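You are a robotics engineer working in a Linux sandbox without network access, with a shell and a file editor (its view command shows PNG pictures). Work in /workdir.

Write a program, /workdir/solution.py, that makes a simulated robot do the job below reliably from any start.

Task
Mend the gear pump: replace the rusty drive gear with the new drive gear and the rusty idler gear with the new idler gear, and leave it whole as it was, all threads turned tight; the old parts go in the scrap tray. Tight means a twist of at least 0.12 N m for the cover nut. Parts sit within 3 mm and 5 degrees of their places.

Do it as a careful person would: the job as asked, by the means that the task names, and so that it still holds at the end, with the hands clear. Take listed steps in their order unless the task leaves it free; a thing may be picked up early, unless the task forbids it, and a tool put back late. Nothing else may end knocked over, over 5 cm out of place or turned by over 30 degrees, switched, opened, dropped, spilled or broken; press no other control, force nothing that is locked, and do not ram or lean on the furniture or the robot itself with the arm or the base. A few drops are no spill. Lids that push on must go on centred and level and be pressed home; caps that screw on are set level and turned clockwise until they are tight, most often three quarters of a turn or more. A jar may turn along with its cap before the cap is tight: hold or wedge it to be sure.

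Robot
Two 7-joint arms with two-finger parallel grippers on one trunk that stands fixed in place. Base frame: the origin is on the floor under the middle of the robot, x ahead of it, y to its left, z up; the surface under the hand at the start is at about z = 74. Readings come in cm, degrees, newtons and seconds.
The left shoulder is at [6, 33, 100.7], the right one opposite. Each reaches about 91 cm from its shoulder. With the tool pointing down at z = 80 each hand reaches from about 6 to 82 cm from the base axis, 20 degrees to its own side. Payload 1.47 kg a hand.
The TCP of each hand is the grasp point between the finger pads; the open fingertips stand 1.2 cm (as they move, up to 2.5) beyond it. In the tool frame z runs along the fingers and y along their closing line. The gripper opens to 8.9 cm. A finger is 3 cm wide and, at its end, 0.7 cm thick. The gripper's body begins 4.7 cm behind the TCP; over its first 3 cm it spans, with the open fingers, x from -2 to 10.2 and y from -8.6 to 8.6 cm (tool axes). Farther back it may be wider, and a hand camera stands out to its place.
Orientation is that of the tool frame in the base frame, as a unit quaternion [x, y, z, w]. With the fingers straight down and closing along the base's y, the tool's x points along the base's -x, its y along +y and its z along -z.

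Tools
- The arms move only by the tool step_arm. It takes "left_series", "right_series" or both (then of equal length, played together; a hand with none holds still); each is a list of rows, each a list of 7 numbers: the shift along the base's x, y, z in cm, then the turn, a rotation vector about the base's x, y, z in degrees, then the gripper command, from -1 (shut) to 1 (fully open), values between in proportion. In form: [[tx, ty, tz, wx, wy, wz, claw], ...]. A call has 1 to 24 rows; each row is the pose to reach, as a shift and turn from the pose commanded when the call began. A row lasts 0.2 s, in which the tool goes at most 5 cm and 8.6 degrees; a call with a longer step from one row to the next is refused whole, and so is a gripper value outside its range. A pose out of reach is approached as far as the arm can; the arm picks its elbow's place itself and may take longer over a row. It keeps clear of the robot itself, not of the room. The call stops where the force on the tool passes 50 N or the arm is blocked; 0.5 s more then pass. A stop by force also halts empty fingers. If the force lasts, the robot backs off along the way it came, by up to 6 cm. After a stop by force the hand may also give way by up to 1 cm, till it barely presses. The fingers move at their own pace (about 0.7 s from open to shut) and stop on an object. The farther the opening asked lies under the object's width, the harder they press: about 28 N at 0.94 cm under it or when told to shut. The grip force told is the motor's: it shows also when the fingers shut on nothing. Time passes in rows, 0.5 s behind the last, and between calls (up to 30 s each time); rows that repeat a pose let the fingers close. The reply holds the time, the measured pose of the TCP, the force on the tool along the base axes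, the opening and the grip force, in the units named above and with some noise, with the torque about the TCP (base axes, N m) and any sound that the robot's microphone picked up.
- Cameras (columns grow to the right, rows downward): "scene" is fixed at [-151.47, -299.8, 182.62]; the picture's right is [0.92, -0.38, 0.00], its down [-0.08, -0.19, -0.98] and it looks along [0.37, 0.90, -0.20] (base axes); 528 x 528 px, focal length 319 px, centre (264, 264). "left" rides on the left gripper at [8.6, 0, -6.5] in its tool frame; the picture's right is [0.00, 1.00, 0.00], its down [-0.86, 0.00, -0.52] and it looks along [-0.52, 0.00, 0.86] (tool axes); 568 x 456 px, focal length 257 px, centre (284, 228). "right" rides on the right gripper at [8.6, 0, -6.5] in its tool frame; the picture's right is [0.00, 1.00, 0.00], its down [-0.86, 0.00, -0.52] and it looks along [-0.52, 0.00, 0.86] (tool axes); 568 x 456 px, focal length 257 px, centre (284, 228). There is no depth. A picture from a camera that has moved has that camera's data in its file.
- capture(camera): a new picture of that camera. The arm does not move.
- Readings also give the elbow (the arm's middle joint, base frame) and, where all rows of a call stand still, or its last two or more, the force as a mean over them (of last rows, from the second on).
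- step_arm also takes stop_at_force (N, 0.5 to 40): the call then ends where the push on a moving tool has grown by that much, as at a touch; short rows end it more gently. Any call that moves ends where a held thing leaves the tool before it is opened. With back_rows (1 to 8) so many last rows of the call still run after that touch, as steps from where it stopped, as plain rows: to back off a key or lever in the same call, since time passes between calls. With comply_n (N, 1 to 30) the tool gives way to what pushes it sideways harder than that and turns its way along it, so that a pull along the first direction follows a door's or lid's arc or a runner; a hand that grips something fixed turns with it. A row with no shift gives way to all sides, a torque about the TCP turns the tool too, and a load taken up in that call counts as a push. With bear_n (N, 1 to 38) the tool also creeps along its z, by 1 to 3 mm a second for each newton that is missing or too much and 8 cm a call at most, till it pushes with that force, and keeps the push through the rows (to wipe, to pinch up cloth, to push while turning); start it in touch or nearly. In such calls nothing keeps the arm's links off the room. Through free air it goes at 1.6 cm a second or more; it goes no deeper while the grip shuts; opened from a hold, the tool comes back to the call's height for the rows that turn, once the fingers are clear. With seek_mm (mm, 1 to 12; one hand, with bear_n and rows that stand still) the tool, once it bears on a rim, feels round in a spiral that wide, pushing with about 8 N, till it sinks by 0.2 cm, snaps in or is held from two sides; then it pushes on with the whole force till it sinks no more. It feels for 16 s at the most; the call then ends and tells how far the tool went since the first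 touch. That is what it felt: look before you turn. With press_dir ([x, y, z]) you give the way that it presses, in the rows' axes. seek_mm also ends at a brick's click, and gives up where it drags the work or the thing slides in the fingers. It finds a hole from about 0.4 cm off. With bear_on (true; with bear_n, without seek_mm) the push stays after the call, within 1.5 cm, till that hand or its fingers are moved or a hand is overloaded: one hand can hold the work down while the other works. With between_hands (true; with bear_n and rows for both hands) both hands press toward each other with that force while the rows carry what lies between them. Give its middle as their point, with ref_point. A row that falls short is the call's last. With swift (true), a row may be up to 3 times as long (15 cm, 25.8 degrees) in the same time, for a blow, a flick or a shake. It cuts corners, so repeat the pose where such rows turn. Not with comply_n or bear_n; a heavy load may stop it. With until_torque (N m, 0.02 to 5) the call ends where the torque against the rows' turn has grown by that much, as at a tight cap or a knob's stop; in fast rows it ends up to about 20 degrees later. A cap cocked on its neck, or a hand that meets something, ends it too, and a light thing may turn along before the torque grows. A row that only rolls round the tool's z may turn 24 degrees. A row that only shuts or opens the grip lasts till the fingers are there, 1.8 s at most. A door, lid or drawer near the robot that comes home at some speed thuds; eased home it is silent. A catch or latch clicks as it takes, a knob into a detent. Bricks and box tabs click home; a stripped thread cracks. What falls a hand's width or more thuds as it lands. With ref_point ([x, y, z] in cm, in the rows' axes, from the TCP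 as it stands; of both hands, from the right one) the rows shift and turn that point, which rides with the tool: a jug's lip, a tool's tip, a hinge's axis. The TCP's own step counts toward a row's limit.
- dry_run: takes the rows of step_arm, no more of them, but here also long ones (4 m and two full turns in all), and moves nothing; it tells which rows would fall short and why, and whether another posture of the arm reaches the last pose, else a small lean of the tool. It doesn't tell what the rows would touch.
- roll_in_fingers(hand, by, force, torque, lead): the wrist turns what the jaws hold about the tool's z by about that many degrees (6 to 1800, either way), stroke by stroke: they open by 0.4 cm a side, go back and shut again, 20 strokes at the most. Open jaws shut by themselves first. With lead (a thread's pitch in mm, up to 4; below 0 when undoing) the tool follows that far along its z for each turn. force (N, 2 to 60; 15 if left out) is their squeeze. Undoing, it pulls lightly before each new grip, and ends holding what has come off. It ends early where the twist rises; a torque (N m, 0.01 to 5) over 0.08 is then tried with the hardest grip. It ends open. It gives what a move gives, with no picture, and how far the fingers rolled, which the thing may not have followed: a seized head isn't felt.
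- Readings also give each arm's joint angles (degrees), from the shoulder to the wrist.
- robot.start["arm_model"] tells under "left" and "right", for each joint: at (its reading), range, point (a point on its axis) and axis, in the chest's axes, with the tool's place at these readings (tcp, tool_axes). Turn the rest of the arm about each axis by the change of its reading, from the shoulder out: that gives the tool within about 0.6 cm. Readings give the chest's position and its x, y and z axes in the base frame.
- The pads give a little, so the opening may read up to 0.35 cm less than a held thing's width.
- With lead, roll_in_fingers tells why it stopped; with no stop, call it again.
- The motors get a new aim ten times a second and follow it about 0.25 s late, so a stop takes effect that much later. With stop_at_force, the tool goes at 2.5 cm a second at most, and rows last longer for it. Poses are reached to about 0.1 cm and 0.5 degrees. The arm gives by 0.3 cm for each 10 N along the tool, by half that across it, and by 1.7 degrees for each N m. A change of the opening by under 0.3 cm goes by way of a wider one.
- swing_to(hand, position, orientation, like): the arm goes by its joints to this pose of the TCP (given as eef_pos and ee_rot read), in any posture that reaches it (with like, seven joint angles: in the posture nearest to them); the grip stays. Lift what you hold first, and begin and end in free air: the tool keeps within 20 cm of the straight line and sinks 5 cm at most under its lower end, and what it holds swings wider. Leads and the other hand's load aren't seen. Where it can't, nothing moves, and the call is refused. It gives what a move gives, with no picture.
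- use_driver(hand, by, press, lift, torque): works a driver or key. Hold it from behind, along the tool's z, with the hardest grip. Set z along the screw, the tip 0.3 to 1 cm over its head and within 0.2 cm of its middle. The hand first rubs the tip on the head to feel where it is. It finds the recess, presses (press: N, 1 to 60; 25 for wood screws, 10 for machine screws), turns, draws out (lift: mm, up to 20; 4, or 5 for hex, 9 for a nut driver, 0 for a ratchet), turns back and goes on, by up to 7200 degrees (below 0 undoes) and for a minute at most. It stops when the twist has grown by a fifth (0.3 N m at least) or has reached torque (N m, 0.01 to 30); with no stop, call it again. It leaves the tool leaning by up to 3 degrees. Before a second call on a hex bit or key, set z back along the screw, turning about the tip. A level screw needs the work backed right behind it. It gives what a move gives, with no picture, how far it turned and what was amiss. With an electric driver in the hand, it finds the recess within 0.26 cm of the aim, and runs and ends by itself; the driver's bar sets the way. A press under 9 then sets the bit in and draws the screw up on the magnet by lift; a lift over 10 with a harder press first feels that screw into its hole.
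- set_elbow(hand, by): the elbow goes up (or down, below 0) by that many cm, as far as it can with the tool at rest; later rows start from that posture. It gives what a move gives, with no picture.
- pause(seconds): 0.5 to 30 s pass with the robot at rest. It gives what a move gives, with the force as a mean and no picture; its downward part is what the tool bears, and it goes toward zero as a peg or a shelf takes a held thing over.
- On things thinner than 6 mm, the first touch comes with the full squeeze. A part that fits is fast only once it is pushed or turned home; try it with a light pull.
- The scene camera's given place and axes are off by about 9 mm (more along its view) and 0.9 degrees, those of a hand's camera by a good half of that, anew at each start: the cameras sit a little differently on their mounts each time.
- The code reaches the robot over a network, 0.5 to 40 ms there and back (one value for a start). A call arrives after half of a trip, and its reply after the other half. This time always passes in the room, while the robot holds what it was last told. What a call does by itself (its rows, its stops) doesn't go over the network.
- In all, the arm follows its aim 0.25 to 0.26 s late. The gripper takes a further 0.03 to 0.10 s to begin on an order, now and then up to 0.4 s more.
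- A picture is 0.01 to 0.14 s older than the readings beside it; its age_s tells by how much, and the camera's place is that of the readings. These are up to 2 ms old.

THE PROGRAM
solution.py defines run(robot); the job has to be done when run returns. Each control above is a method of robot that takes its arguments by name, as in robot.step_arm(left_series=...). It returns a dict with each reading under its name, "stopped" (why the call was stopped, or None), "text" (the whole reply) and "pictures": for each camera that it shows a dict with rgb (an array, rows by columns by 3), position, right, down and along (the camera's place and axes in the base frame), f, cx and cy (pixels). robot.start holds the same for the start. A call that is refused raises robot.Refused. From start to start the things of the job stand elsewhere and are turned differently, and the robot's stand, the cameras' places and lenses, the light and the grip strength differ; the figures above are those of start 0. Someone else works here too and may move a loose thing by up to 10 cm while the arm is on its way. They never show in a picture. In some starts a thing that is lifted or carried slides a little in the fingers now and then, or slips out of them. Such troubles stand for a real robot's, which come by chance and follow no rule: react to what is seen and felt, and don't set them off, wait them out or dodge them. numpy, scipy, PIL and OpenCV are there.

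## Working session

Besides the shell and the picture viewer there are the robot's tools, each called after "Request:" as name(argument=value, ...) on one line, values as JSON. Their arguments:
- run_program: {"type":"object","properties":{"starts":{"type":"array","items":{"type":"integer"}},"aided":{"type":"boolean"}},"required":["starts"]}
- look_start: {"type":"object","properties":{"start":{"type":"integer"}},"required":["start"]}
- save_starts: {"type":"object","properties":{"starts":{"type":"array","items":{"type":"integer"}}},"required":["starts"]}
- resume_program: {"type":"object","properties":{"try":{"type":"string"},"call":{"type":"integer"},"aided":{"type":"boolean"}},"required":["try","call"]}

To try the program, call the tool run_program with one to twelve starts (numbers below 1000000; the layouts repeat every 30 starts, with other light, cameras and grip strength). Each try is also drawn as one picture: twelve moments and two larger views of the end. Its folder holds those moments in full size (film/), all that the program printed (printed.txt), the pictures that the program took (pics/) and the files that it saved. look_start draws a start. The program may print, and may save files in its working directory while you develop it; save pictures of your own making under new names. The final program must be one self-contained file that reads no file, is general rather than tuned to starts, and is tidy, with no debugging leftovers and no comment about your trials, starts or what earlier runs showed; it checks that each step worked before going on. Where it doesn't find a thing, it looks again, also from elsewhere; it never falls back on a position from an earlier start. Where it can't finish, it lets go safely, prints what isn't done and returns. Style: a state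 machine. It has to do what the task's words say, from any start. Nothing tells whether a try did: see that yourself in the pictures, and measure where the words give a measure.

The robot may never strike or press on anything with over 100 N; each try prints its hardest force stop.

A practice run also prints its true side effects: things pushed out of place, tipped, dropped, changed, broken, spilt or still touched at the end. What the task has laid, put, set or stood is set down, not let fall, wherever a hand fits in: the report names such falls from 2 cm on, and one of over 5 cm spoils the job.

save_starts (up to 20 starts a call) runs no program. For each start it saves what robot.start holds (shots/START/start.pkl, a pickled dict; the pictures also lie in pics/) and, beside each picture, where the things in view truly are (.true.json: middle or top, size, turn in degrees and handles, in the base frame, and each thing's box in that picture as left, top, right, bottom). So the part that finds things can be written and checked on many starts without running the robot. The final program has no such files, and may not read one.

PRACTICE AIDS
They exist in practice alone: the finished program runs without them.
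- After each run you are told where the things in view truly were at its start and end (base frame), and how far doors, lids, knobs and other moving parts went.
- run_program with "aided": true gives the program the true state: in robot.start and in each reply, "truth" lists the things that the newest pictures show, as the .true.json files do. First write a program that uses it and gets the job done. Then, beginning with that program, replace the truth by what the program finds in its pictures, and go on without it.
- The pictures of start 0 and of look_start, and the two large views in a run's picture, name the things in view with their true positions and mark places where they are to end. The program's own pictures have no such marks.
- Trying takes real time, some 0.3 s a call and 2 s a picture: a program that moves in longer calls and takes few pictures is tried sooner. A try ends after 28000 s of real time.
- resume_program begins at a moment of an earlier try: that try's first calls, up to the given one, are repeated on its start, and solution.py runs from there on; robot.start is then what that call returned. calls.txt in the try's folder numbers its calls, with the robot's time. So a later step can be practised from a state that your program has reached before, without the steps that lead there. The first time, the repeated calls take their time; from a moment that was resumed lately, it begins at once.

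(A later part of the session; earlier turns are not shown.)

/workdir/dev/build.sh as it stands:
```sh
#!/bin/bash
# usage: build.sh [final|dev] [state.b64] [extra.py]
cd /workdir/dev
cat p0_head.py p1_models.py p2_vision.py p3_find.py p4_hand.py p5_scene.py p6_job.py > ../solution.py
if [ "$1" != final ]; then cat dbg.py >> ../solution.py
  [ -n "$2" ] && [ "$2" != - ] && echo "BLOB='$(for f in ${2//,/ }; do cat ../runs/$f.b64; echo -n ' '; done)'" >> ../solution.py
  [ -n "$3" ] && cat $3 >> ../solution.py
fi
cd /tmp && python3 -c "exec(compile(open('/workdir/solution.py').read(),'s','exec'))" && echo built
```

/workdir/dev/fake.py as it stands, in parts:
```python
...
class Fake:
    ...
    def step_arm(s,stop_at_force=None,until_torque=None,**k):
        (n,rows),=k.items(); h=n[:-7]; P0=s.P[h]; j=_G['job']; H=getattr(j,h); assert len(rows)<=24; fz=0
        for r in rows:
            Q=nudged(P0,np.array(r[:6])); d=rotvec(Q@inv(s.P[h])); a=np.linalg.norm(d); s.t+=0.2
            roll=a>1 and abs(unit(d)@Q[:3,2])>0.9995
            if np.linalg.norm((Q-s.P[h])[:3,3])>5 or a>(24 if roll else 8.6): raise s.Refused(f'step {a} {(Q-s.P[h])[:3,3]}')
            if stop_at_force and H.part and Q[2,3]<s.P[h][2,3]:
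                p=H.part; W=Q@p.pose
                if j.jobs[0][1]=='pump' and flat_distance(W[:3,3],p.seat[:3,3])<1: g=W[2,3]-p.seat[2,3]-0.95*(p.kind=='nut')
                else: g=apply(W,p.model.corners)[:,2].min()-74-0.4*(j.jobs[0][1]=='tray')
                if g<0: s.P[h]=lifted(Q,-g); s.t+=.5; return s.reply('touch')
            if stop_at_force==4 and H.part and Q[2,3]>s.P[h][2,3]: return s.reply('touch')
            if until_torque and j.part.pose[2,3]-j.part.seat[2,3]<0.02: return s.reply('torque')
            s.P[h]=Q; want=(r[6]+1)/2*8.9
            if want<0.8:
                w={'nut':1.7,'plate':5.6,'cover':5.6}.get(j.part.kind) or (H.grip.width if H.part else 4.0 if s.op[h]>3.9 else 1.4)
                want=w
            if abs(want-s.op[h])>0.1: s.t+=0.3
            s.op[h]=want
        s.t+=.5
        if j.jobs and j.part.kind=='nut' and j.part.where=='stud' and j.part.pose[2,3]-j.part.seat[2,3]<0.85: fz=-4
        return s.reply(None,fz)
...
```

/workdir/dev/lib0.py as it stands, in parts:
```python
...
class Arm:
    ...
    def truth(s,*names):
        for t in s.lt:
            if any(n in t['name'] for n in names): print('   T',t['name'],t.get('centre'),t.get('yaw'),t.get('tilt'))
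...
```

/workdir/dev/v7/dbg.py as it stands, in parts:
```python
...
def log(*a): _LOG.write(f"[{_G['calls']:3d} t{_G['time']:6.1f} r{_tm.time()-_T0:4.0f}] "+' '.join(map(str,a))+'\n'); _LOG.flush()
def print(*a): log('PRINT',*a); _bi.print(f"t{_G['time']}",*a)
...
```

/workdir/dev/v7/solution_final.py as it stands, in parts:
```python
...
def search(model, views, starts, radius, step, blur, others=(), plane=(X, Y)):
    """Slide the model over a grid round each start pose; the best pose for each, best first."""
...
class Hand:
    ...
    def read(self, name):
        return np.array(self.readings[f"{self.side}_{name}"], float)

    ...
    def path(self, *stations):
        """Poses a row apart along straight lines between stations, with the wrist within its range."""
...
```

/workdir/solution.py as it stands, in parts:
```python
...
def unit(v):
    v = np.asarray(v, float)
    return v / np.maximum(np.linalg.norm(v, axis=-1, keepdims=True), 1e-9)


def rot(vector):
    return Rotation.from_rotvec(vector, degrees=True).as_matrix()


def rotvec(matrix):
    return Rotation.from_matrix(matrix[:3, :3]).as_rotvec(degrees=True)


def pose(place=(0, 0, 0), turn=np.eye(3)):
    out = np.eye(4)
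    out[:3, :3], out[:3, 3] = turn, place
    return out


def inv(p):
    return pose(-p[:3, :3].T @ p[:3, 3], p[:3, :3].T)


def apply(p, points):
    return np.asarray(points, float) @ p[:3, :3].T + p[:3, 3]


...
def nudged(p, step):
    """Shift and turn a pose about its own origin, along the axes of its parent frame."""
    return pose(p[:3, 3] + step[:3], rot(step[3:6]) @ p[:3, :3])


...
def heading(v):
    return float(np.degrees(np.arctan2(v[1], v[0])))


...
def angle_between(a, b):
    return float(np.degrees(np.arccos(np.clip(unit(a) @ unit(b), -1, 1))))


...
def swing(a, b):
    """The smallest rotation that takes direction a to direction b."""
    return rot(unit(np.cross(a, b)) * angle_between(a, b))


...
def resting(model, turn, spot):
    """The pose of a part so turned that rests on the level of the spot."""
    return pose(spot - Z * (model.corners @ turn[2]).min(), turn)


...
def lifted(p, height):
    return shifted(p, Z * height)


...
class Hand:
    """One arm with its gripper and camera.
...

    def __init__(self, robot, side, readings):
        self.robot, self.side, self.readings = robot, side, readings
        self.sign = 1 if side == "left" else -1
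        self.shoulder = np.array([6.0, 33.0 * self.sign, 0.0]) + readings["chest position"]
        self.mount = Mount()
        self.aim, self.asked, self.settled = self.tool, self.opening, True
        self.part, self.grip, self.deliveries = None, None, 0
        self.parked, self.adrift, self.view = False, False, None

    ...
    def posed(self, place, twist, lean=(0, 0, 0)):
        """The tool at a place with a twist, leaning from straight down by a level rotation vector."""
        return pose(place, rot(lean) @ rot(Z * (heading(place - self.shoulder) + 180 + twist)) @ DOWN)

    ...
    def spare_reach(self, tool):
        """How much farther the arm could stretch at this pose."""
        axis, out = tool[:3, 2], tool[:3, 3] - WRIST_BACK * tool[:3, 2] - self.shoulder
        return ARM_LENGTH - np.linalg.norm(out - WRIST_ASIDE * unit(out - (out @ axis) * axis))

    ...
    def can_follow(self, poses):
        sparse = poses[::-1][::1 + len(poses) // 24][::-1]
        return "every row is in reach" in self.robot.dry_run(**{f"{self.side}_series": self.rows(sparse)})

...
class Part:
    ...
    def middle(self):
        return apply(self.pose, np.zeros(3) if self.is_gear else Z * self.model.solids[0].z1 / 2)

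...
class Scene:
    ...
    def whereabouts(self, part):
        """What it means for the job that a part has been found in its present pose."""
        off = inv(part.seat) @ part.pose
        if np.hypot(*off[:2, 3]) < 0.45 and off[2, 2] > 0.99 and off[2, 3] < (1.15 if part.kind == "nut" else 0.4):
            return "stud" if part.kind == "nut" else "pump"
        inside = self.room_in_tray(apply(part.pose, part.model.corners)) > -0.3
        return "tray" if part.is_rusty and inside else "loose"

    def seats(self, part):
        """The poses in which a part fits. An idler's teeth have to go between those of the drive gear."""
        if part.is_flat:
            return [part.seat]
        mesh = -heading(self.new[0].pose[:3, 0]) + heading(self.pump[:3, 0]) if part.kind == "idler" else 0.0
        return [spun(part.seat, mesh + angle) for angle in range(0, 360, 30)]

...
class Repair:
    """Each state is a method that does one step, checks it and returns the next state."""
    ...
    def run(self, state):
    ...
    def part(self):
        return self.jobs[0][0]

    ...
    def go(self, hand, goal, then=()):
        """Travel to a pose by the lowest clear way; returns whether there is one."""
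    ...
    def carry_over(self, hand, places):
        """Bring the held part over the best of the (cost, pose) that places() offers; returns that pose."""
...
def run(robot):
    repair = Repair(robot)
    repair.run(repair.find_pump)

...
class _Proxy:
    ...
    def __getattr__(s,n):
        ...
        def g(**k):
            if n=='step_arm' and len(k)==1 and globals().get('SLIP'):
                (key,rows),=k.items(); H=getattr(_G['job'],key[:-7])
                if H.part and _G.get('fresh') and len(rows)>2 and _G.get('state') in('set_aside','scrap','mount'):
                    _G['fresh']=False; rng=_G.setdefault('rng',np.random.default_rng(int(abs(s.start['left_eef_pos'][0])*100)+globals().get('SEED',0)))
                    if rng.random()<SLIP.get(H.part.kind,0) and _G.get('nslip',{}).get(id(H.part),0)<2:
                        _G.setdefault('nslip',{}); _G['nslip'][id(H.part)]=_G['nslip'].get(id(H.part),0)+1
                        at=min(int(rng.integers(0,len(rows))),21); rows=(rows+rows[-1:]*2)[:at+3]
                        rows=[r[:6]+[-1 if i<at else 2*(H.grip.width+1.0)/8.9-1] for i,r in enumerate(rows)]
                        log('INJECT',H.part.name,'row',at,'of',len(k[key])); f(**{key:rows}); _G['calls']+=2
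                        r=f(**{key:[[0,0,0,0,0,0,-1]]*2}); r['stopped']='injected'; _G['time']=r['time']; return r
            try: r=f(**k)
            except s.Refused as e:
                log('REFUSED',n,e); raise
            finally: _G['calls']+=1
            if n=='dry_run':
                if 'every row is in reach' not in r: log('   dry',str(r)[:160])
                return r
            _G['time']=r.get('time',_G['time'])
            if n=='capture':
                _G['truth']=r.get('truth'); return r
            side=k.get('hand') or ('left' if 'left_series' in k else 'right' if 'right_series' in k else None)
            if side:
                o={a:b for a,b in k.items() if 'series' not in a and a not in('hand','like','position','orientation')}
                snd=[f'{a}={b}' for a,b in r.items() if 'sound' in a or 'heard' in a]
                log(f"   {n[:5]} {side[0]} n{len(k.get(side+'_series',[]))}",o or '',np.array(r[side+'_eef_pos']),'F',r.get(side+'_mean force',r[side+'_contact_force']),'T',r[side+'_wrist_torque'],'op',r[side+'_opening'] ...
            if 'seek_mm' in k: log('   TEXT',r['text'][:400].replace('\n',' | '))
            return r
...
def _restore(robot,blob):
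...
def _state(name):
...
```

Request:
run_program(starts=[108,115], aided=true)

```text
start 108: the program ran to its end; ended at 755 s after 409 calls; force stops 0; side effects: none; picture: runs/028_start108/film.png
truly, at the start (base frame, cm): new drive gear middle [52.3, -18.9, 78.7], turned 111.0 degrees; new idler gear middle [67.1, -16.1, 76.1], turned 92.0 degrees; wear plate middle [51.0, 8.5, 80.9], turned -90.0 degrees; pump cover middle [51.0, 8.5, 82.4], turned -90.0 degrees; cover nut middle [51.0, 14.3, 83.7], turned -90.0 degrees; cover nut middle [51.0, 2.7, 83.7], turned -90.0 degrees; rusty drive gear middle [51.0, 10.3, 80.3], turned -90.0 degrees; scrap top [40.0, -17.5, 74.4], turned -90.0 degrees; scrap tray middle [40.0, -17.5, 75.7], turned -90.0 degrees; leaflet middle [72.5, 14.9, 87.3], turned -94.0 degrees
truly, at the end (base frame, cm): new drive gear middle [51.0, 10.3, 80.3], turned 121.0 degrees; wear plate middle [51.0, 8.5, 80.9], turned -90.0 degrees; pump cover middle [51.1, 8.5, 82.4], turned -90.0 degrees; cover nut middle [51.0, 14.3, 83.7], turned 11.0 degrees; cover nut middle [51.0, 2.7, 83.7], turned 60.0 degrees; rusty drive gear middle [41.1, -15.2, 76.5], turned -138.0 degrees; rusty idler gear middle [40.7, -20.2, 76.4], turned -10.0 degrees; scrap top [40.0, -17.5, 74.4], turned -90.0 degrees; scrap tray middle [40.0, -17.5, 75.7], turned -90.0 degrees
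t754.5 The pump is mended.

start 115: the program ran to its end; ended at 679 s after 381 calls; force stops 0; side effects: none; picture: runs/028_start115/film.png
truly, at the start (base frame, cm): new drive gear middle [50.6, -25.3, 78.7], turned 6.0 degrees; new idler gear middle [62.0, 5.9, 77.4], turned 10.0 degrees; wear plate middle [51.0, 3.5, 80.9], turned -90.0 degrees; pump cover middle [51.0, 3.5, 82.4], turned -90.0 degrees; cover nut middle [51.0, 9.3, 83.7], turned -90.0 degrees; cover nut middle [51.0, -2.3, 83.7], turned -90.0 degrees; rusty drive gear middle [51.0, 5.3, 80.3], turned -90.0 degrees; scrap top [40.0, -22.5, 74.4], turned -90.0 degrees; scrap tray middle [40.0, -22.5, 75.7], turned -90.0 degrees
truly, at the end (base frame, cm): new drive gear middle [51.0, 5.3, 80.3], turned 32.0 degrees; wear plate middle [51.0, 3.5, 80.9], turned -90.0 degrees; pump cover middle [51.0, 3.5, 82.4], turned -90.0 degrees; cover nut middle [51.0, 9.3, 83.7], turned 13.0 degrees; cover nut middle [51.0, -2.3, 83.7], turned -12.0 degrees; rusty drive gear middle [40.9, -20.0, 76.5], turned 122.0 degrees; rusty idler gear middle [38.0, -26.4, 76.5], turned -116.0 degrees; scrap top [40.0, -22.5, 74.4], turned -90.0 degrees; scrap tray middle [40.0, -22.5, 75.7], turned -90.0 degrees
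t679.5 The pump is mended.
```

```bash
cd /workdir/runs; cat > /workdir/dev/t80.py <<'E'
import glob,re,numpy as np,pickle,os,base64,zlib
rows=[]
for r in sorted(glob.glob('/workdir/runs/0*_start*')):
    if not os.path.exists(r+'/log.txt'): continue
    L=open(r+'/log.txt').read().split('\n')
    pump=None
    for i,l in enumerate(L):
        m=re.search(r'CALIBRATE \[\s*([-\d.]+)\s+([-\d.]+)',l)
        if m: pump=np.array([float(m[1]),float(m[2])])
        m=re.search(r'PRINT In (\w+): the (.*) slipped',l)
        if not m or pump is None: continue
        steps=[(k,x) for k,x in enumerate(L[:i]) if 'step_ ' in x][-2:]
        P=[np.array([float(v) for v in re.search(r'\[\s*([-\d.]+)\s+([-\d.]+)\s+([-\d.]+)\s*\] F',x).groups()]) for _,x in steps]
        inj=[x for x in L[max(0,i-4):i] if 'INJECT' in x]
        row=re.search(r'row (\d+) of (\d+)',inj[0]).groups() if inj else (re.search(r'row (\d+)',steps[1][1]) or [0,'?'])[1]+'/'+re.search(r' n(\d+)',steps[1][1])[1]
        tr=None
        for x in L[i+1:]:
            if 'STATE pick_up' in x and tr: break
            mm=re.search(r'(FIND_\w+|REFIT).*TRUE (\[.*)',x)
            if mm:
                c=[(np.array(eval(a)),int(t)) for a,t in re.findall(r'(\[[^\]]*\]) y[-\d.]+ t(\d+)',mm[2])]
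                if c: tr=c; 
        d=P[1][:2]-P[0][:2]
        s=' | '.join(f"{(c[:2]-pump).round(0)} z{c[2]:.1f} t{t} d{np.linalg.norm(c[:2]-P[1][:2]):.0f}" for c,t in tr or [])
        rows.append((m[2].replace('rusty ','').replace('new ',''),f"{os.path.basename(r):13s}{m[1]:10s}{m[2]:17s}{'I' if inj else 'N'} {str(row):12s} from {(P[0][:2]-pump).round(0)} at {(P[1][:2]-pump).round(0)} z{P[1][2]:.0f} -> {s}"))
for _,s in sorted(rows,key=lambda r:r[0]): print(s)
E
python3 /workdir/dev/t80.py
```

```text
016_start18  set_aside cover nut        N 12/12        from [ 8. 23.] at [-16.   0.] z90 -> [0. 6.] z83.7 t0 d17
017_start0   mount     cover nut        N 7/10         from [10. 22.] at [ 7. 14.] z90 -> [0. 6.] z83.7 t0 d10 | [ 9. 22.] z74.7 t0 d9
018_start12  set_aside cover nut        I ('3', '11')  from [ 0. -6.] at [ 0. -6.] z88 -> [-0. 18.] z74.7 t0 d24 | [16.  0.] z74.7 t0 d17
018_start13  set_aside cover nut        I ('8', '11')  from [ 0. -6.] at [ 0. -6.] z89 -> [-0. 18.] z74.7 t0 d24 | [ 9. 16.] z74.7 t0 d23
018_start13  set_aside cover nut        I ('4', '9')   from [ 9. 16.] at [ 9. 16.] z78 -> [-0. 18.] z74.7 t0 d10 | [ 7. 20.] z74.7 t0 d5
018_start14  set_aside cover nut        I ('1', '8')   from [-0.  6.] at [-0.  6.] z88 -> [ 1. 17.] z74.7 t0 d12 | [11. 16.] z88.3 t0 d15
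018_start14  mount     cover nut        I ('0', '9')   from [11. 16.] at [11. 16.] z78 -> [0. 6.] z83.7 t0 d15 | [11. 16.] z74.7 t0 d0
018_start14  mount     cover nut        I ('3', '9')   from [11. 16.] at [11. 16.] z78 -> [0. 6.] z83.7 t0 d15 | [11. 13.] z74.8 t90 d3
018_start17  set_aside cover nut        I ('3', '8')   from [0. 6.] at [0. 6.] z88 -> [ 8. 18.] z74.8 t90 d14 | [ 0. -6.] z83.7 t0 d12
018_start18  set_aside cover nut        I ('1', '8')   from [0. 6.] at [0. 6.] z88 -> [11.  1.] z74.7 t180 d11 | [ 0. -6.] z83.7 t0 d11
018_start9   set_aside cover nut        I ('6', '8')   from [-0.  6.] at [-0.  6.] z88 -> [-0. 10.] z74.7 t0 d4
023_start20  set_aside cover nut        I ('5', '8')   from [-0.  6.] at [0. 6.] z88 -> [-0. 10.] z74.7 t0 d4 | [ 0. -6.] z83.7 t0 d12
023_start20  set_aside cover nut        I ('1', '10')  from [ 0. -6.] at [ 0. -6.] z88 -> [ 0. 18.] z74.7 t0 d24 | [8. 1.] z74.8 t90 d10
023_start25  mount     cover nut        I ('4', '8')   from [ 1. 18.] at [ 1. 18.] z78 -> [ 1. 12.] z74.7 t0 d6 | [ 9. 22.] z74.7 t0 d10
023_start28  mount     cover nut        I ('0', '8')   from [-0. 19.] at [-0. 19.] z78 -> [ 0. 19.] z74.7 t0 d1 | [10. 22.] z74.7 t0 d11
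023_start28  mount     cover nut        I ('4', '7')   from [ 0. 19.] at [ 0. 19.] z78 -> [-0. 13.] z74.7 t0 d6 | [10. 22.] z74.7 t0 d10
026_start101 set_aside cover nut        N 4/16         from [ 4. 28.] at [ 4. 29.] z78 -> [-4. 24.] z74.7 t0 d10 | [ 5. 28.] z74.7 t0 d0
018_start13  scrap     rusty drive gear I ('3', '12')  from [0. 2.] at [0. 2.] z89 -> [13. -9.] z76.1 t90 d17
018_start13  mount     new drive gear   I ('9', '12')  from [ 15. -14.] at [ 15. -14.] z83 -> [14. -1.] z76.5 t66 d13
018_start14  scrap     rusty drive gear I ('8', '12')  from [0. 2.] at [-0.  2.] z89 -> [-17. -15.] z76.1 t90 d23
018_start9   scrap     rusty drive gear I ('4', '11')  from [0. 2.] at [0. 2.] z89 -> [-13. -11.] z76.1 t90 d19
018_start9   scrap     rusty drive gear I ('5', '9')   from [-13. -12.] at [-13. -12.] z83 -> [ -5. -23.] z76.3 t106 d14
023_start20  mount     new drive gear   I ('5', '6')   from [-13.  -2.] at [-13.  -2.] z83 -> [19.  5.] z76.3 t79 d33
023_start21  mount     new drive gear   I ('2', '7')   from [13. -0.] at [13. -0.] z83 -> [14. -6.] z76.1 t90 d6
023_start26  mount     new drive gear   N 7/7          from [15.  2.] at [1. 2.] z96 -> [21. -3.] z76.0 t107 d21
023_start26  set_aside new drive gear   I ('7', '19')  from [19.  1.] at [19.  1.] z78 -> [ 8. 18.] z76.0 t107 d20
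023_start26  set_aside new drive gear   I ('6', '7')   from [ 8. 17.] at [ 8. 17.] z79 -> [ 5. 36.] z76.0 t107 d19
017_start28  pick_up   new idler gear   N ?/13         from [13. 33.] at [16. 35.] z82 -> [21. 31.] z76.0 t65 d6
017_start28  mount     new idler gear   N 12/24        from [21. 30.] at [12. 17.] z99 -> [20.  6.] z76.3 t66 d13
018_start13  scrap     rusty idler gear I ('4', '10')  from [ 0. -2.] at [ 0. -2.] z88 -> [ -8. -20.] z76.4 t66 d20
018_start13  mount     new idler gear   I ('2', '11')  from [-18.   0.] at [-18.   0.] z83 -> [-21.  -4.] z76.0 t65 d5
018_start13  mount     new idler gear   I ('7', '17')  from [-21.  -4.] at [-21.  -4.] z83 -> [-21.  16.] z76.0 t65 d20
018_start16  scrap     rusty idler gear I ('6', '10')  from [ 0. -2.] at [ 0. -2.] z88 -> [ -9. -15.] z76.5 t126 d16
018_start16  mount     new idler gear   I ('4', '9')   from [-7. -5.] at [-7. -5.] z83 -> [-29.  -7.] z75.6 t73 d22
023_start18  mount     new idler gear   I ('2', '9')   from [-18. -12.] at [-18. -12.] z83 -> [-16. -10.] z76.0 t65 d4
023_start18  mount     new idler gear   I ('0', '8')   from [-15.  -9.] at [-15.  -9.] z83 -> [-14. -15.] z76.1 t90 d6
023_start20  scrap     rusty idler gear I ('1', '11')  from [ 0. -2.] at [ 0. -2.] z89 -> [ 12. -10.] z76.1 t90 d15
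023_start21  mount     new idler gear   I ('7', '10')  from [ 12. -17.] at [ 12. -17.] z83 -> [19.  1.] z76.0 t65 d19
023_start25  mount     new idler gear   I ('6', '7')   from [11.  2.] at [11.  3.] z83 -> [20. -6.] z76.1 t90 d13
023_start25  mount     new idler gear   I ('0', '10')  from [ 1. 31.] at [ 1. 31.] z83 -> [ 3. 28.] z76.0 t65 d3
023_start26  scrap     rusty idler gear I ('10', '14') from [-0. -2.] at [-0. -2.] z89 -> [-23. -13.] z76.0 t65 d26
023_start29  mount     new idler gear   I ('0', '8')   from [14. -2.] at [14. -2.] z83 -> [14. -2.] z77.4 t0 d0
017_start11  mount     pump cover       N 7/7          from [-15.  -0.] at [-0.  0.] z90 -> [-15.  -0.] z75.0 t0 d14
018_start16  set_aside pump cover       I ('7', '10')  from [-0.  0.] at [0. 0.] z89 -> [ 1. 21.] z75.8 t16 d22
023_start21  pick_up   pump cover       N 10/10        from [0. 0.] at [0. 0.] z89 -> [ 0. -0.] z84.8 t7 d0
023_start21  set_aside pump cover       I ('0', '4')   from [-0. -0.] at [-0. -0.] z92 -> [-17.   0.] z75.0 t0 d17
023_start26  pick_up   pump cover       N 10/10        from [ 0. -0.] at [-0. -0.] z88 -> [-0. -0.] z82.4 t0 d0
023_start26  mount     pump cover       I ('6', '7')   from [-15.   2.] at [-15.   2.] z77 -> [-16.  -0.] z75.0 t0 d3
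023_start28  set_aside pump cover       I ('1', '13')  from [-0.  0.] at [-0. -0.] z89 -> [-0. -0.] z82.4 t0 d0
023_start28  mount     pump cover       I ('9', '15')  from [-0. 29.] at [-0. 29.] z77 -> [-2. 15.] z75.8 t16 d14
023_start29  set_aside pump cover       I ('2', '5')   from [-0. -0.] at [-0. -0.] z89 -> [-20.  -0.] z75.0 t176 d20
026_start104 set_aside pump cover       N 14/24        from [-8. 22.] at [-9. 22.] z83 -> [-8. 22.] z75.0 t0 d0
016_start7   mount     wear plate       N 2/2          from [ 0. -0.] at [ 0. -0.] z85 -> [0. 0.] z80.9 t0 d0
017_start11  set_aside wear plate       N 7/7          from [ 0. -0.] at [-11.  16.] z90 -> [-5. 18.] z74.4 t180 d6
018_start13  set_aside wear plate       I ('5', '8')   from [0. 0.] at [0. 0.] z88 -> [-8. -3.] z75.1 t6 d9
018_start13  mount     wear plate       I ('10', '11') from [-9. 14.] at [-9. 14.] z78 -> [-13.  -3.] z74.4 t0 d17
018_start7   set_aside wear plate       I ('0', '7')   from [-0. -0.] at [-0. -0.] z88 -> [ 0. -0.] z83.3 t11 d0
018_start7   set_aside wear plate       I ('7', '12')  from [-0. -0.] at [-0. -0.] z90 -> [-3. 17.] z74.4 t0 d18
018_start9   set_aside wear plate       I ('3', '11')  from [0. 0.] at [-0. -0.] z88 -> [-6. 13.] z74.4 t0 d14
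018_start9   set_aside wear plate       I ('8', '10')  from [-6. 13.] at [-6. 13.] z77 -> [-14.  25.] z74.4 t0 d14
023_start21  mount     wear plate       I ('4', '10')  from [-10.  18.] at [-10.  17.] z78 -> [-7. 12.] z74.4 t0 d6
023_start25  set_aside wear plate       I ('2', '6')   from [-0. -0.] at [-0.  0.] z88 -> [-12.   9.] z75.3 t19 d15
023_start26  set_aside wear plate       I ('4', '7')   from [0. 0.] at [-0.  0.] z88 -> [-7. 13.] z75.0 t9 d14
023_start26  mount     wear plate       I ('2', '9')   from [-10.  20.] at [-10.  20.] z77 -> [-11.  20.] z74.4 t0 d0
023_start29  set_aside wear plate       I ('0', '12')  from [-0. -0.] at [ 0. -0.] z88 -> [-0. -0.] z80.9 t0 d0
026_start101 set_aside wear plate       N 7/7          from [ 0. -0.] at [-13.  20.] z90 -> [-16.  16.] z74.4 t0 d4
026_start103 set_aside wear plate       N 6/9          from [-0.  0.] at [ 6. 14.] z90 -> [ 0. 15.] z74.4 t0 d6
```

```bash
cd /workdir/runs; grep -l "t1[78][0-9]" 0*/log.txt | while read f; do echo $f; grep -E "REFIT cover nut.*t1[78][0-9]" $f | cut -c1-60,120-260 | tail -4; grep PRINT $f | tail -1 | cut -c1-150; done; echo; grep -c SLID 016_*/log.txt 017_*/log.txt 026_*/log.txt 028_*/log.txt | grep -v ":0"; grep -h -B1 SLID 017_*/log.txt 026_*/log.txt 028_*/log.txt | grep REFIT | cut -c1-200
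```

```text
017_start11/log.txt
[447 t 941.1 r1921] PRINT The pump is mended.
018_start13/log.txt
[1161 t1729.4 r2653] PRINT Not done: rusty idler gear to the tray.
018_start18/log.txt
[446 t 605.0 r 867]   REFIT cover nut seated score 0.15 chan 84.72] y-20.7 t0.0 TRUE [61.5, 9.7, 74.7] y-44.0 t180 | [51.0, 2.7, 83.7] y-90.0 t0 0.7s
[517 t 692.3 r 974]   REFIT cover nut seated score 0.19 chan.41] y-9.5 t0.0 TRUE [61.5, 9.7, 74.7] y-44.0 t180 | [51.0, 2.7, 83.7] y-90.0 t0 0.8s
[517 t 692.3 r 975]   REFIT cover nut seated score 0.18 chan] y4.9 t0.0 TRUE [61.5, 9.7, 74.7] y-44.0 t180 | [51.0, 2.7, 83.7] y-90.0 t0 0.8s
[517 t 692.3 r 976]   REFIT cover nut seated score 0.15 chan] y5.5 t0.0 TRUE [61.5, 9.7, 74.7] y-44.0 t180 | [51.0, 2.7, 83.7] y-90.0 t0 1.1s
[519 t 700.1 r 984] PRINT Not done: cover nut to the bench; cover nut to the bench; pump cover to the bench; wear plate to the bench; rusty drive gear
023_start20/log.txt
[284 t 477.6 r 640]   REFIT cover nut held score 0.57 changey89.7 t0.1 TRUE [56.0, 36.6, 74.7] y90.0 t0 | [45.4, 33.6, 88.4] y0.0 t180 0.0s
[1457 t2551.1 r3260] PRINT Not done: new drive gear to the pump; new idler gear to the pump; wear plate to the pump; pump cover to the pump; cover nut
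023_start29/log.txt
[380 t 789.0 r1153] PRINT Not done: pump cover to the pump; cover nut to the pump; cover nut to the pump.
025_start24/log.txt

016_start2/log.txt:2
016_start22/log.txt:3
016_start7/log.txt:1
017_start0/log.txt:1
017_start10/log.txt:1
017_start19/log.txt:1
017_start2/log.txt:2
017_start23/log.txt:1
017_start28/log.txt:1
017_start3/log.txt:1
017_start6/log.txt:1
026_start102/log.txt:1
028_start108/log.txt:1
[102 t 178.1 r 366]   REFIT cover nut held score 0.56 change [-0.16 -0.02  0.66] [-0.1  1.3 -0. ] mid [51.43 21.41 87.62] y-179.8 t1.3 TRUE [51.5, 21.5, 87.6] y30.0 t1 | [51.0, -2.3, 83.7] y-90.0 t0 0
[312 t 539.3 r1308]   REFIT new drive gear held score 0.51 change [ 0.06 -0.02 -0.13] [2.5 3.2 1.8] mid [51.01 10.3  92.19] y-122.8 t3.4 TRUE [51.0, 10.3, 92.1] y151.0 t4 0.1s
[270 t 517.7 r1259]   REFIT new idler gear held score 0.39 change [-0.31 -0.    0.41] [0.8 5.4 0.5] mid [56.12  2.22 90.63] y-105.9 t5.6 TRUE [56.0, 1.8, 90.7] y125.0 t1 0.1s
[202 t 500.5 r1248]   REFIT rusty idler gear held score 0.38 change [-0.21 -0.02  0.2 ] [-0.  -1.   0.1] mid [ 35.21 -13.16  89.69] y98.2 t57.1 TRUE [35.2, -13.2, 89.8] y22.0 t56 0.1s
[290 t 649.9 r1472]   REFIT new idler gear held score 0.43 change [-0.46 -0.01  0.61] [-0.5  7.4 -2.5] mid [45.95  7.52 90.76] y108.0 t7.6 TRUE [46.0, 6.9, 90.8] y55.0 t1 0.0s
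[306 t 583.6 r1328]   REFIT new idler gear held score 0.41 change [ 0.06 -0.01  0.24] [1.  8.3 0.9] mid [51.31  6.32 90.51] y99.2 t8.3 TRUE [51.3, 6.2, 90.4] y114.0 t6 0.0s
[271 t 513.9 r1249]   REFIT new idler gear held score 0.46 change [ 0.02 -0.02  0.56] [-0.  -4.6 -0.3] mid [62.1  33.71 89.01] y-13.7 t85.5 TRUE [62.1, 33.7, 88.9] y-14.0 t86 0.1s
[ 99 t 180.9 r 419]   REFIT cover nut held score 0.51 change [-0.67 -0.02  0.75] [-0.2  7.2  0. ] mid [51.04 25.21 87.67] y179.8 t7.1 TRUE [51.4, 25.9, 88.4] y30.0 t0 | [51.0, 2.7, 83.7] y-90.0 t0 0.0
[250 t 487.2 r1279]   REFIT wear plate held score 0.64 change [-0.19 -0.02  0.45] [0.1 0.1 0.1] mid [46.2  13.31 87.28] y-0.4 t0.2 TRUE [46.2, 13.4, 87.3] y-90.0 t0 0.0s
[134 t 267.7 r 349]   REFIT cover nut held score 0.77 change [-0.   -0.01  0.35] [ 0.1 13.5 -0. ] mid [51.81 30.44 87.68] y-90.2 t13.5 TRUE [56.1, 21.5, 74.7] y30.0 t0 | [51.8, 30.5, 87.6] y120.0 t13 
[235 t 434.7 r 627]   REFIT new idler gear held score 0.56 change [-0.28 -0.02  0.3 ] [ 0.3  7.7 -0.2] mid [56.05 35.56 89.23] y-25.4 t82.5 TRUE [56.1, 35.5, 89.4] y2.0 t84 0.0s
```

```bash
cd /workdir/dev; cat > fake2.py <<'E'
"""Offline planner Monte Carlo from saved states: parts are dropped at random poses; vision is replaced by a simple truth."""
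import sys,pickle,os,time,glob
os.makedirs('/tmp/fk',exist_ok=True); os.chdir('/tmp/fk')
src=open(os.environ.get('SRC','/workdir/solution.py')).read(); exec(compile(src,'/workdir/solution.py','exec'))
_pk.dump=lambda *a:None; _dump=lambda *a:None
class Done(BaseException): pass
class Fake:
    class Refused(Exception): pass
    def __init__(s,rd):
        s.start=rd; s.t=0
        s.P={h:pose(rd[h+'_eef_pos'],Rotation.from_quat(rd[h+'_ee_rot']).as_matrix()) for h in('left','right')}
        s.op={h:rd[h+'_opening'] for h in s.P}
    def reply(s,stopped=None,fz=0):
        r={'stopped':stopped,'time':round(s.t,1),'chest position':s.start['chest position']}
        for h,P in s.P.items():
            r.update({h+'_eef_pos':P[:3,3].tolist(),h+'_ee_rot':Rotation.from_matrix(P[:3,:3]).as_quat().tolist(),h+'_opening':s.op[h],h+'_contact_force':[0,0,fz],h+'_wrist_torque':[0,0,0.3],h+'_gripper_force':0,h+'_joint angles':[0]*7})
        return r
    def pause(s,seconds): s.t+=seconds; return s.reply()
    def swing_to(s,hand,position,orientation,like): s.t+=3.5; s.P[hand]=pose(position,Rotation.from_quat(orientation).as_matrix()); return s.reply()
    def dry_run(s,**k):
        (n,rows),=k.items(); h=n[:-7]; H=getattr(_G['job'],h)
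        return 'every row is in reach' if all(H.spare_reach(nudged(s.P[h],np.array(r[:6])))>0 for r in rows) else 'short'
    def step_arm(s,stop_at_force=None,until_torque=None,bear_n=None,press_dir=None,**k):
        (n,rows),=k.items(); h=n[:-7]; P0=s.P[h]; j=_G['job']; H=getattr(j,h); assert len(rows)<=24
        for r in rows:
            Q=nudged(P0,np.array(r[:6])); d=rotvec(Q@inv(s.P[h])); a=np.linalg.norm(d); s.t+=0.2
            roll=a>1 and abs(unit(d)@Q[:3,2])>0.9995
            if np.linalg.norm((Q-s.P[h])[:3,3])>5 or a>(24 if roll else 8.6): raise s.Refused(f'step {a} {(Q-s.P[h])[:3,3]}')
            if stop_at_force and H.part and Q[2,3]<s.P[h][2,3]-1e-6 and stop_at_force!=8:
                p=H.part; W=Q@p.pose
                g=apply(W,p.model.corners)[:,2].min()-j.scene.level-0.4*(_G['state']=='scrap')
                if g<0: s.P[h]=lifted(Q,-g); s.t+=.5; return s.reply('touch')
            if stop_at_force==3 and _G['state']=='drag': return s.reply('touch')
            s.P[h]=Q; want=(r[6]+1)/2*8.9
            if want<0.8 and _G['state']!='drag': want=H.grip.width if H.part else _G['width']
            s.op[h]=want
        s.t+=.5
        return s.reply()
def settled(part,P,level):
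    m=part.model; spot=np.r_[P[:2,3],level]; z=P[:3,2]; t=angle_between(z,Z)
    if part.kind=='nut':
        mid=np.r_[apply(P,Z*.75)[:2],level]
        R=swing(z,Z*np.sign(z[2]))@P[:3,:3] if abs(z[2])>.7 else rot(Z*heading(z))@rot(Y*90)@rot(Z*30)
        if abs(z[2])>.7: R=rot(Z*heading(R[:,0]))
        return resting(m,R,mid-R[:,2]*.75*(1,1,0))
    if part.is_flat: return resting(m,rot(Z*heading(P[:3,0])),spot)
    if t<8: return resting(m,swing(z,Z)@P[:3,:3],spot)
    return resting(m,swing(z,rot(Z*heading(z))@rot(Y*(90 if t>80 else 65))@Z)@P[:3,:3],spot)
def hunt(s):
    p=s.part; p.pose=settled(p,p.pose,s.scene.level); p.where=s.scene.whereabouts(p); _G['trail'].append(f'hunt{(p.middle-s.scene.pump[:3,3])[:2].round().astype(int).tolist()}')
    if s.left.parked: s.go(s.left,s.left.posed(np.r_[p.middle[:2],s.scene.level+17],0))
    return s.choose
def mount(s):
    h,p=s.holder,s.part; s.carry_over(h,lambda:[(0.0,seat) for seat in s.scene.seats(p)]); raise Done
_take=Hand.take
def take(s,part,grip,lying): _G['width']=grip.width; _G['trail'].append(f'take{grip.width}{s.side[0]}'); _take(s,part,grip,lying)
Hand.take=take; Repair.hunt=hunt; Repair.mount=mount; _state('hunt'); _state('mount')
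Repair.sight=lambda *a:None; Repair.load_has_slid=lambda *a:False; Repair.tray_has_moved=lambda *a:False; Hand.look=lambda s:None
def print(*a): log('PRINT',*a); _G['trail'].append('!'+str(a[0])[3:28])
def load(f):
    blob=open(f).read(); d=_pk.loads(_zl.decompress(_b64.b64decode(blob)))
    j,st=_restore(_Proxy(Fake(d['readings'])),blob); _G['job']=j; _G['trail']=[]
    for h in j.hands: h.aim=h.tool
    return j,st
def play(j,st):
    n=len(j.jobs); ch=Repair.choose
    def choose(s):
        if s.part.where==s.goal: raise Done
        return ch(s)
    choose.__name__='choose'; j.choose=choose.__get__(j)
    try: j.run(getattr(j,st)); return False
    except Done: return True
def states(pattern,name,goal):
    out={}
    for r in sorted(glob.glob('/workdir/runs/0[12][6-9]_start*')+glob.glob('/workdir/runs/023_start*')):
        for f in sorted(glob.glob(r+'/s*_'+pattern+'.b64')):
            try: d=_pk.loads(_zl.decompress(_b64.b64decode(open(f).read())))
            except Exception: continue
            if d['jobs'] and d['parts'][d['jobs'][0][0]]['name']==name and d['jobs'][0][1]==goal:
                out.setdefault(int(r.split('start')[1])%30,f); break
    return out
E
cat > t81.py <<'E'
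exec(open('/workdir/dev/fake2.py').read())
j,st=load('/workdir/runs/028_start108/'+sys.argv[1]); p=j.part
_bi.print(p.name,j.goal,{k:v[:3,3] for k,v in j.scene.fixtures.items()},[(q.name,q.where,q.pose[:2,3]) for q in j.scene.parts])
for x,y in ((51,20.5),(53.3,32.3)):
  for yaw in range(0,360,45):
    j,st=load('/workdir/runs/028_start108/'+sys.argv[1]); p=j.part
    p.pose=pose((x,y,75),rot(Z*yaw)@rot(Y*90)); p.where='lost'; t=time.time()
    ok=play(j,'hunt'); _bi.print(x,y,yaw,ok,' '.join(_G['trail']),round(time.time()-t))
E
ls ../runs/028_start108/ | grep b64 | tail -9; ./build.sh dev -; python3 t81.py $(ls ../runs/028_start108/ | grep pick_up | tail -2 | head -1) | cut -c1-420
```

```text
s0303_mount.b64
s0313_pick_up.b64
s0321_mount.b64
s0329_tighten.b64
s0360_pick_up.b64
s0368_mount.b64
s0377_tighten.b64
s0407_finish.b64
s0407_recover.b64
built
cover nut pump {'leaflet': array([62.99, 15.46, 74.1 ]), 'tray': array([ 40.05, -17.5 ,  74.01]), 'rack': array([ 58.05, -17.39,  74.01])} [('cover nut', 'bench', array([51.48, 26.  ])), ('cover nut', 'bench', array([47.12, 34.9 ])), ('pump cover', 'pump', array([51.01,  8.49])), ('wear plate', 'pump', array([51.01,  8.49])), ('rusty drive gear', 'tray', array([ 41.62, -16.15])), ('rusty idler gear', 'tray', array([ 
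51 20.5 0 True hunt[1, 12] !drag: the cover nut was o hunt[3, 16] !drag: the cover nut was o hunt[5, 20] !drag: the cover nut was o hunt[5, 24] !drag: the cover nut was o hunt[3, 28] !drag: the cover nut was o hunt[7, 30] !drag: the cover nut was o hunt[11, 33] take1.85l hunt[3, 19] take1.7l 1
51 20.5 45 False hunt[1, 13] take1.85l !set_aside: no hand has a  !set_aside: no hand has a  !set_aside: no hand has a  !set_aside: no hand has a  !set_aside: no hand has a  hunt[3, 18] take1.85l !set_aside: no hand has a  !set_aside: no hand has a  !set_aside: no hand has a  !set_aside: no hand has a  !finish: no hand has a cle ! done: cover nut to the p 2
51 20.5 90 False hunt[0, 13] take1.85l !set_aside: no hand has a  !set_aside: no hand has a  !set_aside: no hand has a  !set_aside: no hand has a  !set_aside: no hand has a  hunt[3, 18] take1.85l !set_aside: no hand has a  !set_aside: no hand has a  !set_aside: no hand has a  !set_aside: no hand has a  !finish: no hand has a cle ! done: cover nut to the p 2
51 20.5 135 False hunt[-1, 13] take1.85l !set_aside: no hand has a  !set_aside: no hand has a  !set_aside: no hand has a  !set_aside: no hand has a  !set_aside: no hand has a  hunt[3, 18] take1.85l !set_aside: no hand has a  !set_aside: no hand has a  !set_aside: no hand has a  !set_aside: no hand has a  !finish: no hand has a cle ! done: cover nut to the p 2
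51 20.5 180 False hunt[-1, 12] !drag: the cover nut was o hunt[1, 16] take1.85l !set_aside: no hand has a  !set_aside: no hand has a  !set_aside: no hand has a  !set_aside: no hand has a  !set_aside: no hand has a  hunt[1, 18] take1.85l !set_aside: no hand has a  !set_aside: no hand has a  !set_aside: no hand has a  !finish: no hand has a cle ! done: cover nut to the p 2
51 20.5 225 True hunt[-1, 11] !drag: the cover nut was o hunt[2, 15] take1.85l !set_aside: no hand has a  !set_aside: no hand has a  !set_aside: no hand has a  !set_aside: no hand has a  !set_aside: no hand has a  hunt[3, 18] take1.85l hunt[3, 19] take1.7l 1
51 20.5 270 False hunt[0, 11] !drag: the cover nut was o hunt[2, 15] !drag: the cover nut was o hunt[4, 19] take1.85l !set_aside: no hand has a  !set_aside: no hand has a  !set_aside: no hand has a  !set_aside: no hand has a  !set_aside: no hand has a  hunt[3, 18] take1.85l !set_aside: no hand has a  !set_aside: no hand has a  !finish: no hand has a cle ! done: cover nut to the p 2
51 20.5 315 False hunt[1, 11] !drag: the cover nut was o hunt[3, 15] take1.85l !set_aside: no hand has a  !set_aside: no hand has a  !set_aside: no hand has a  !set_aside: no hand has a  !set_aside: no hand has a  hunt[3, 18] take1.85l !set_aside: no hand has a  !set_aside: no hand has a  !set_aside: no hand has a  !finish: no hand has a cle ! done: cover nut to the p 2
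53.3 32.3 0 True hunt[3, 24] !drag: the cover nut was o hunt[5, 28] !drag: the cover nut was o hunt[5, 32] take1.85l hunt[4, 19] take1.7l 1
53.3 32.3 45 False hunt[3, 24] take1.85l !set_aside: no hand has a  !set_aside: no hand has a  !set_aside: no hand has a  !set_aside: no hand has a  !set_aside: no hand has a  hunt[3, 18] take1.85l !set_aside: no hand has a  !set_aside: no hand has a  !set_aside: no hand has a  !set_aside: no hand has a  !finish: no hand has a cle ! done: cover nut to the p 2
53.3 32.3 90 False hunt[2, 25] take1.85l !set_aside: no hand has a  !set_aside: no hand has a  !set_aside: no hand has a  !set_aside: no hand has a  !set_aside: no hand has a  hunt[3, 18] take1.85l !set_aside: no hand has a  !set_aside: no hand has a  !set_aside: no hand has a  !set_aside: no hand has a  !finish: no hand has a cle ! done: cover nut to the p 2
53.3 32.3 135 False hunt[2, 24] take1.85l !set_aside: no hand has a  !set_aside: no hand has a  !set_aside: no hand has a  !set_aside: no hand has a  !set_aside: no hand has a  hunt[3, 18] take1.85l !set_aside: no hand has a  !set_aside: no hand has a  !set_aside: no hand has a  !set_aside: no hand has a  !finish: no hand has a cle ! done: cover nut to the p 2
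53.3 32.3 180 False hunt[2, 24] take1.85l !set_aside: no hand has a  !set_aside: no hand has a  !set_aside: no hand has a  !set_aside: no hand has a  !set_aside: no hand has a  hunt[1, 18] take1.85l !set_aside: no hand has a  !set_aside: no hand has a  !set_aside: no hand has a  !set_aside: no hand has a  !finish: no hand has a cle ! done: cover nut to the p 2
53.3 32.3 225 False hunt[2, 23] take1.85l !set_aside: no hand has a  !set_aside: no hand has a  !set_aside: no hand has a  !set_aside: no hand has a  !set_aside: no hand has a  hunt[3, 18] take1.85l !set_aside: no hand has a  !set_aside: no hand has a  !set_aside: no hand has a  !set_aside: no hand has a  !finish: no hand has a cle ! done: cover nut to the p 1
53.3 32.3 270 False hunt[2, 23] take1.85l !set_aside: no hand has a  !set_aside: no hand has a  !set_aside: no hand has a  !set_aside: no hand has a  !set_aside: no hand has a  hunt[3, 18] take1.85l !set_aside: no hand has a  !set_aside: no hand has a  !set_aside: no hand has a  !set_aside: no hand has a  !finish: no hand has a cle ! done: cover nut to the p 2
53.3 32.3 315 False hunt[3, 23] take1.85l !set_aside: no hand has a  !set_aside: no hand has a  !set_aside: no hand has a  !set_aside: no hand has a  !set_aside: no hand has a  hunt[3, 18] take1.85l !set_aside: no hand has a  !set_aside: no hand has a  !set_aside: no hand has a  !set_aside: no hand has a  !finish: no hand has a cle ! done: cover nut to the p 2
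```

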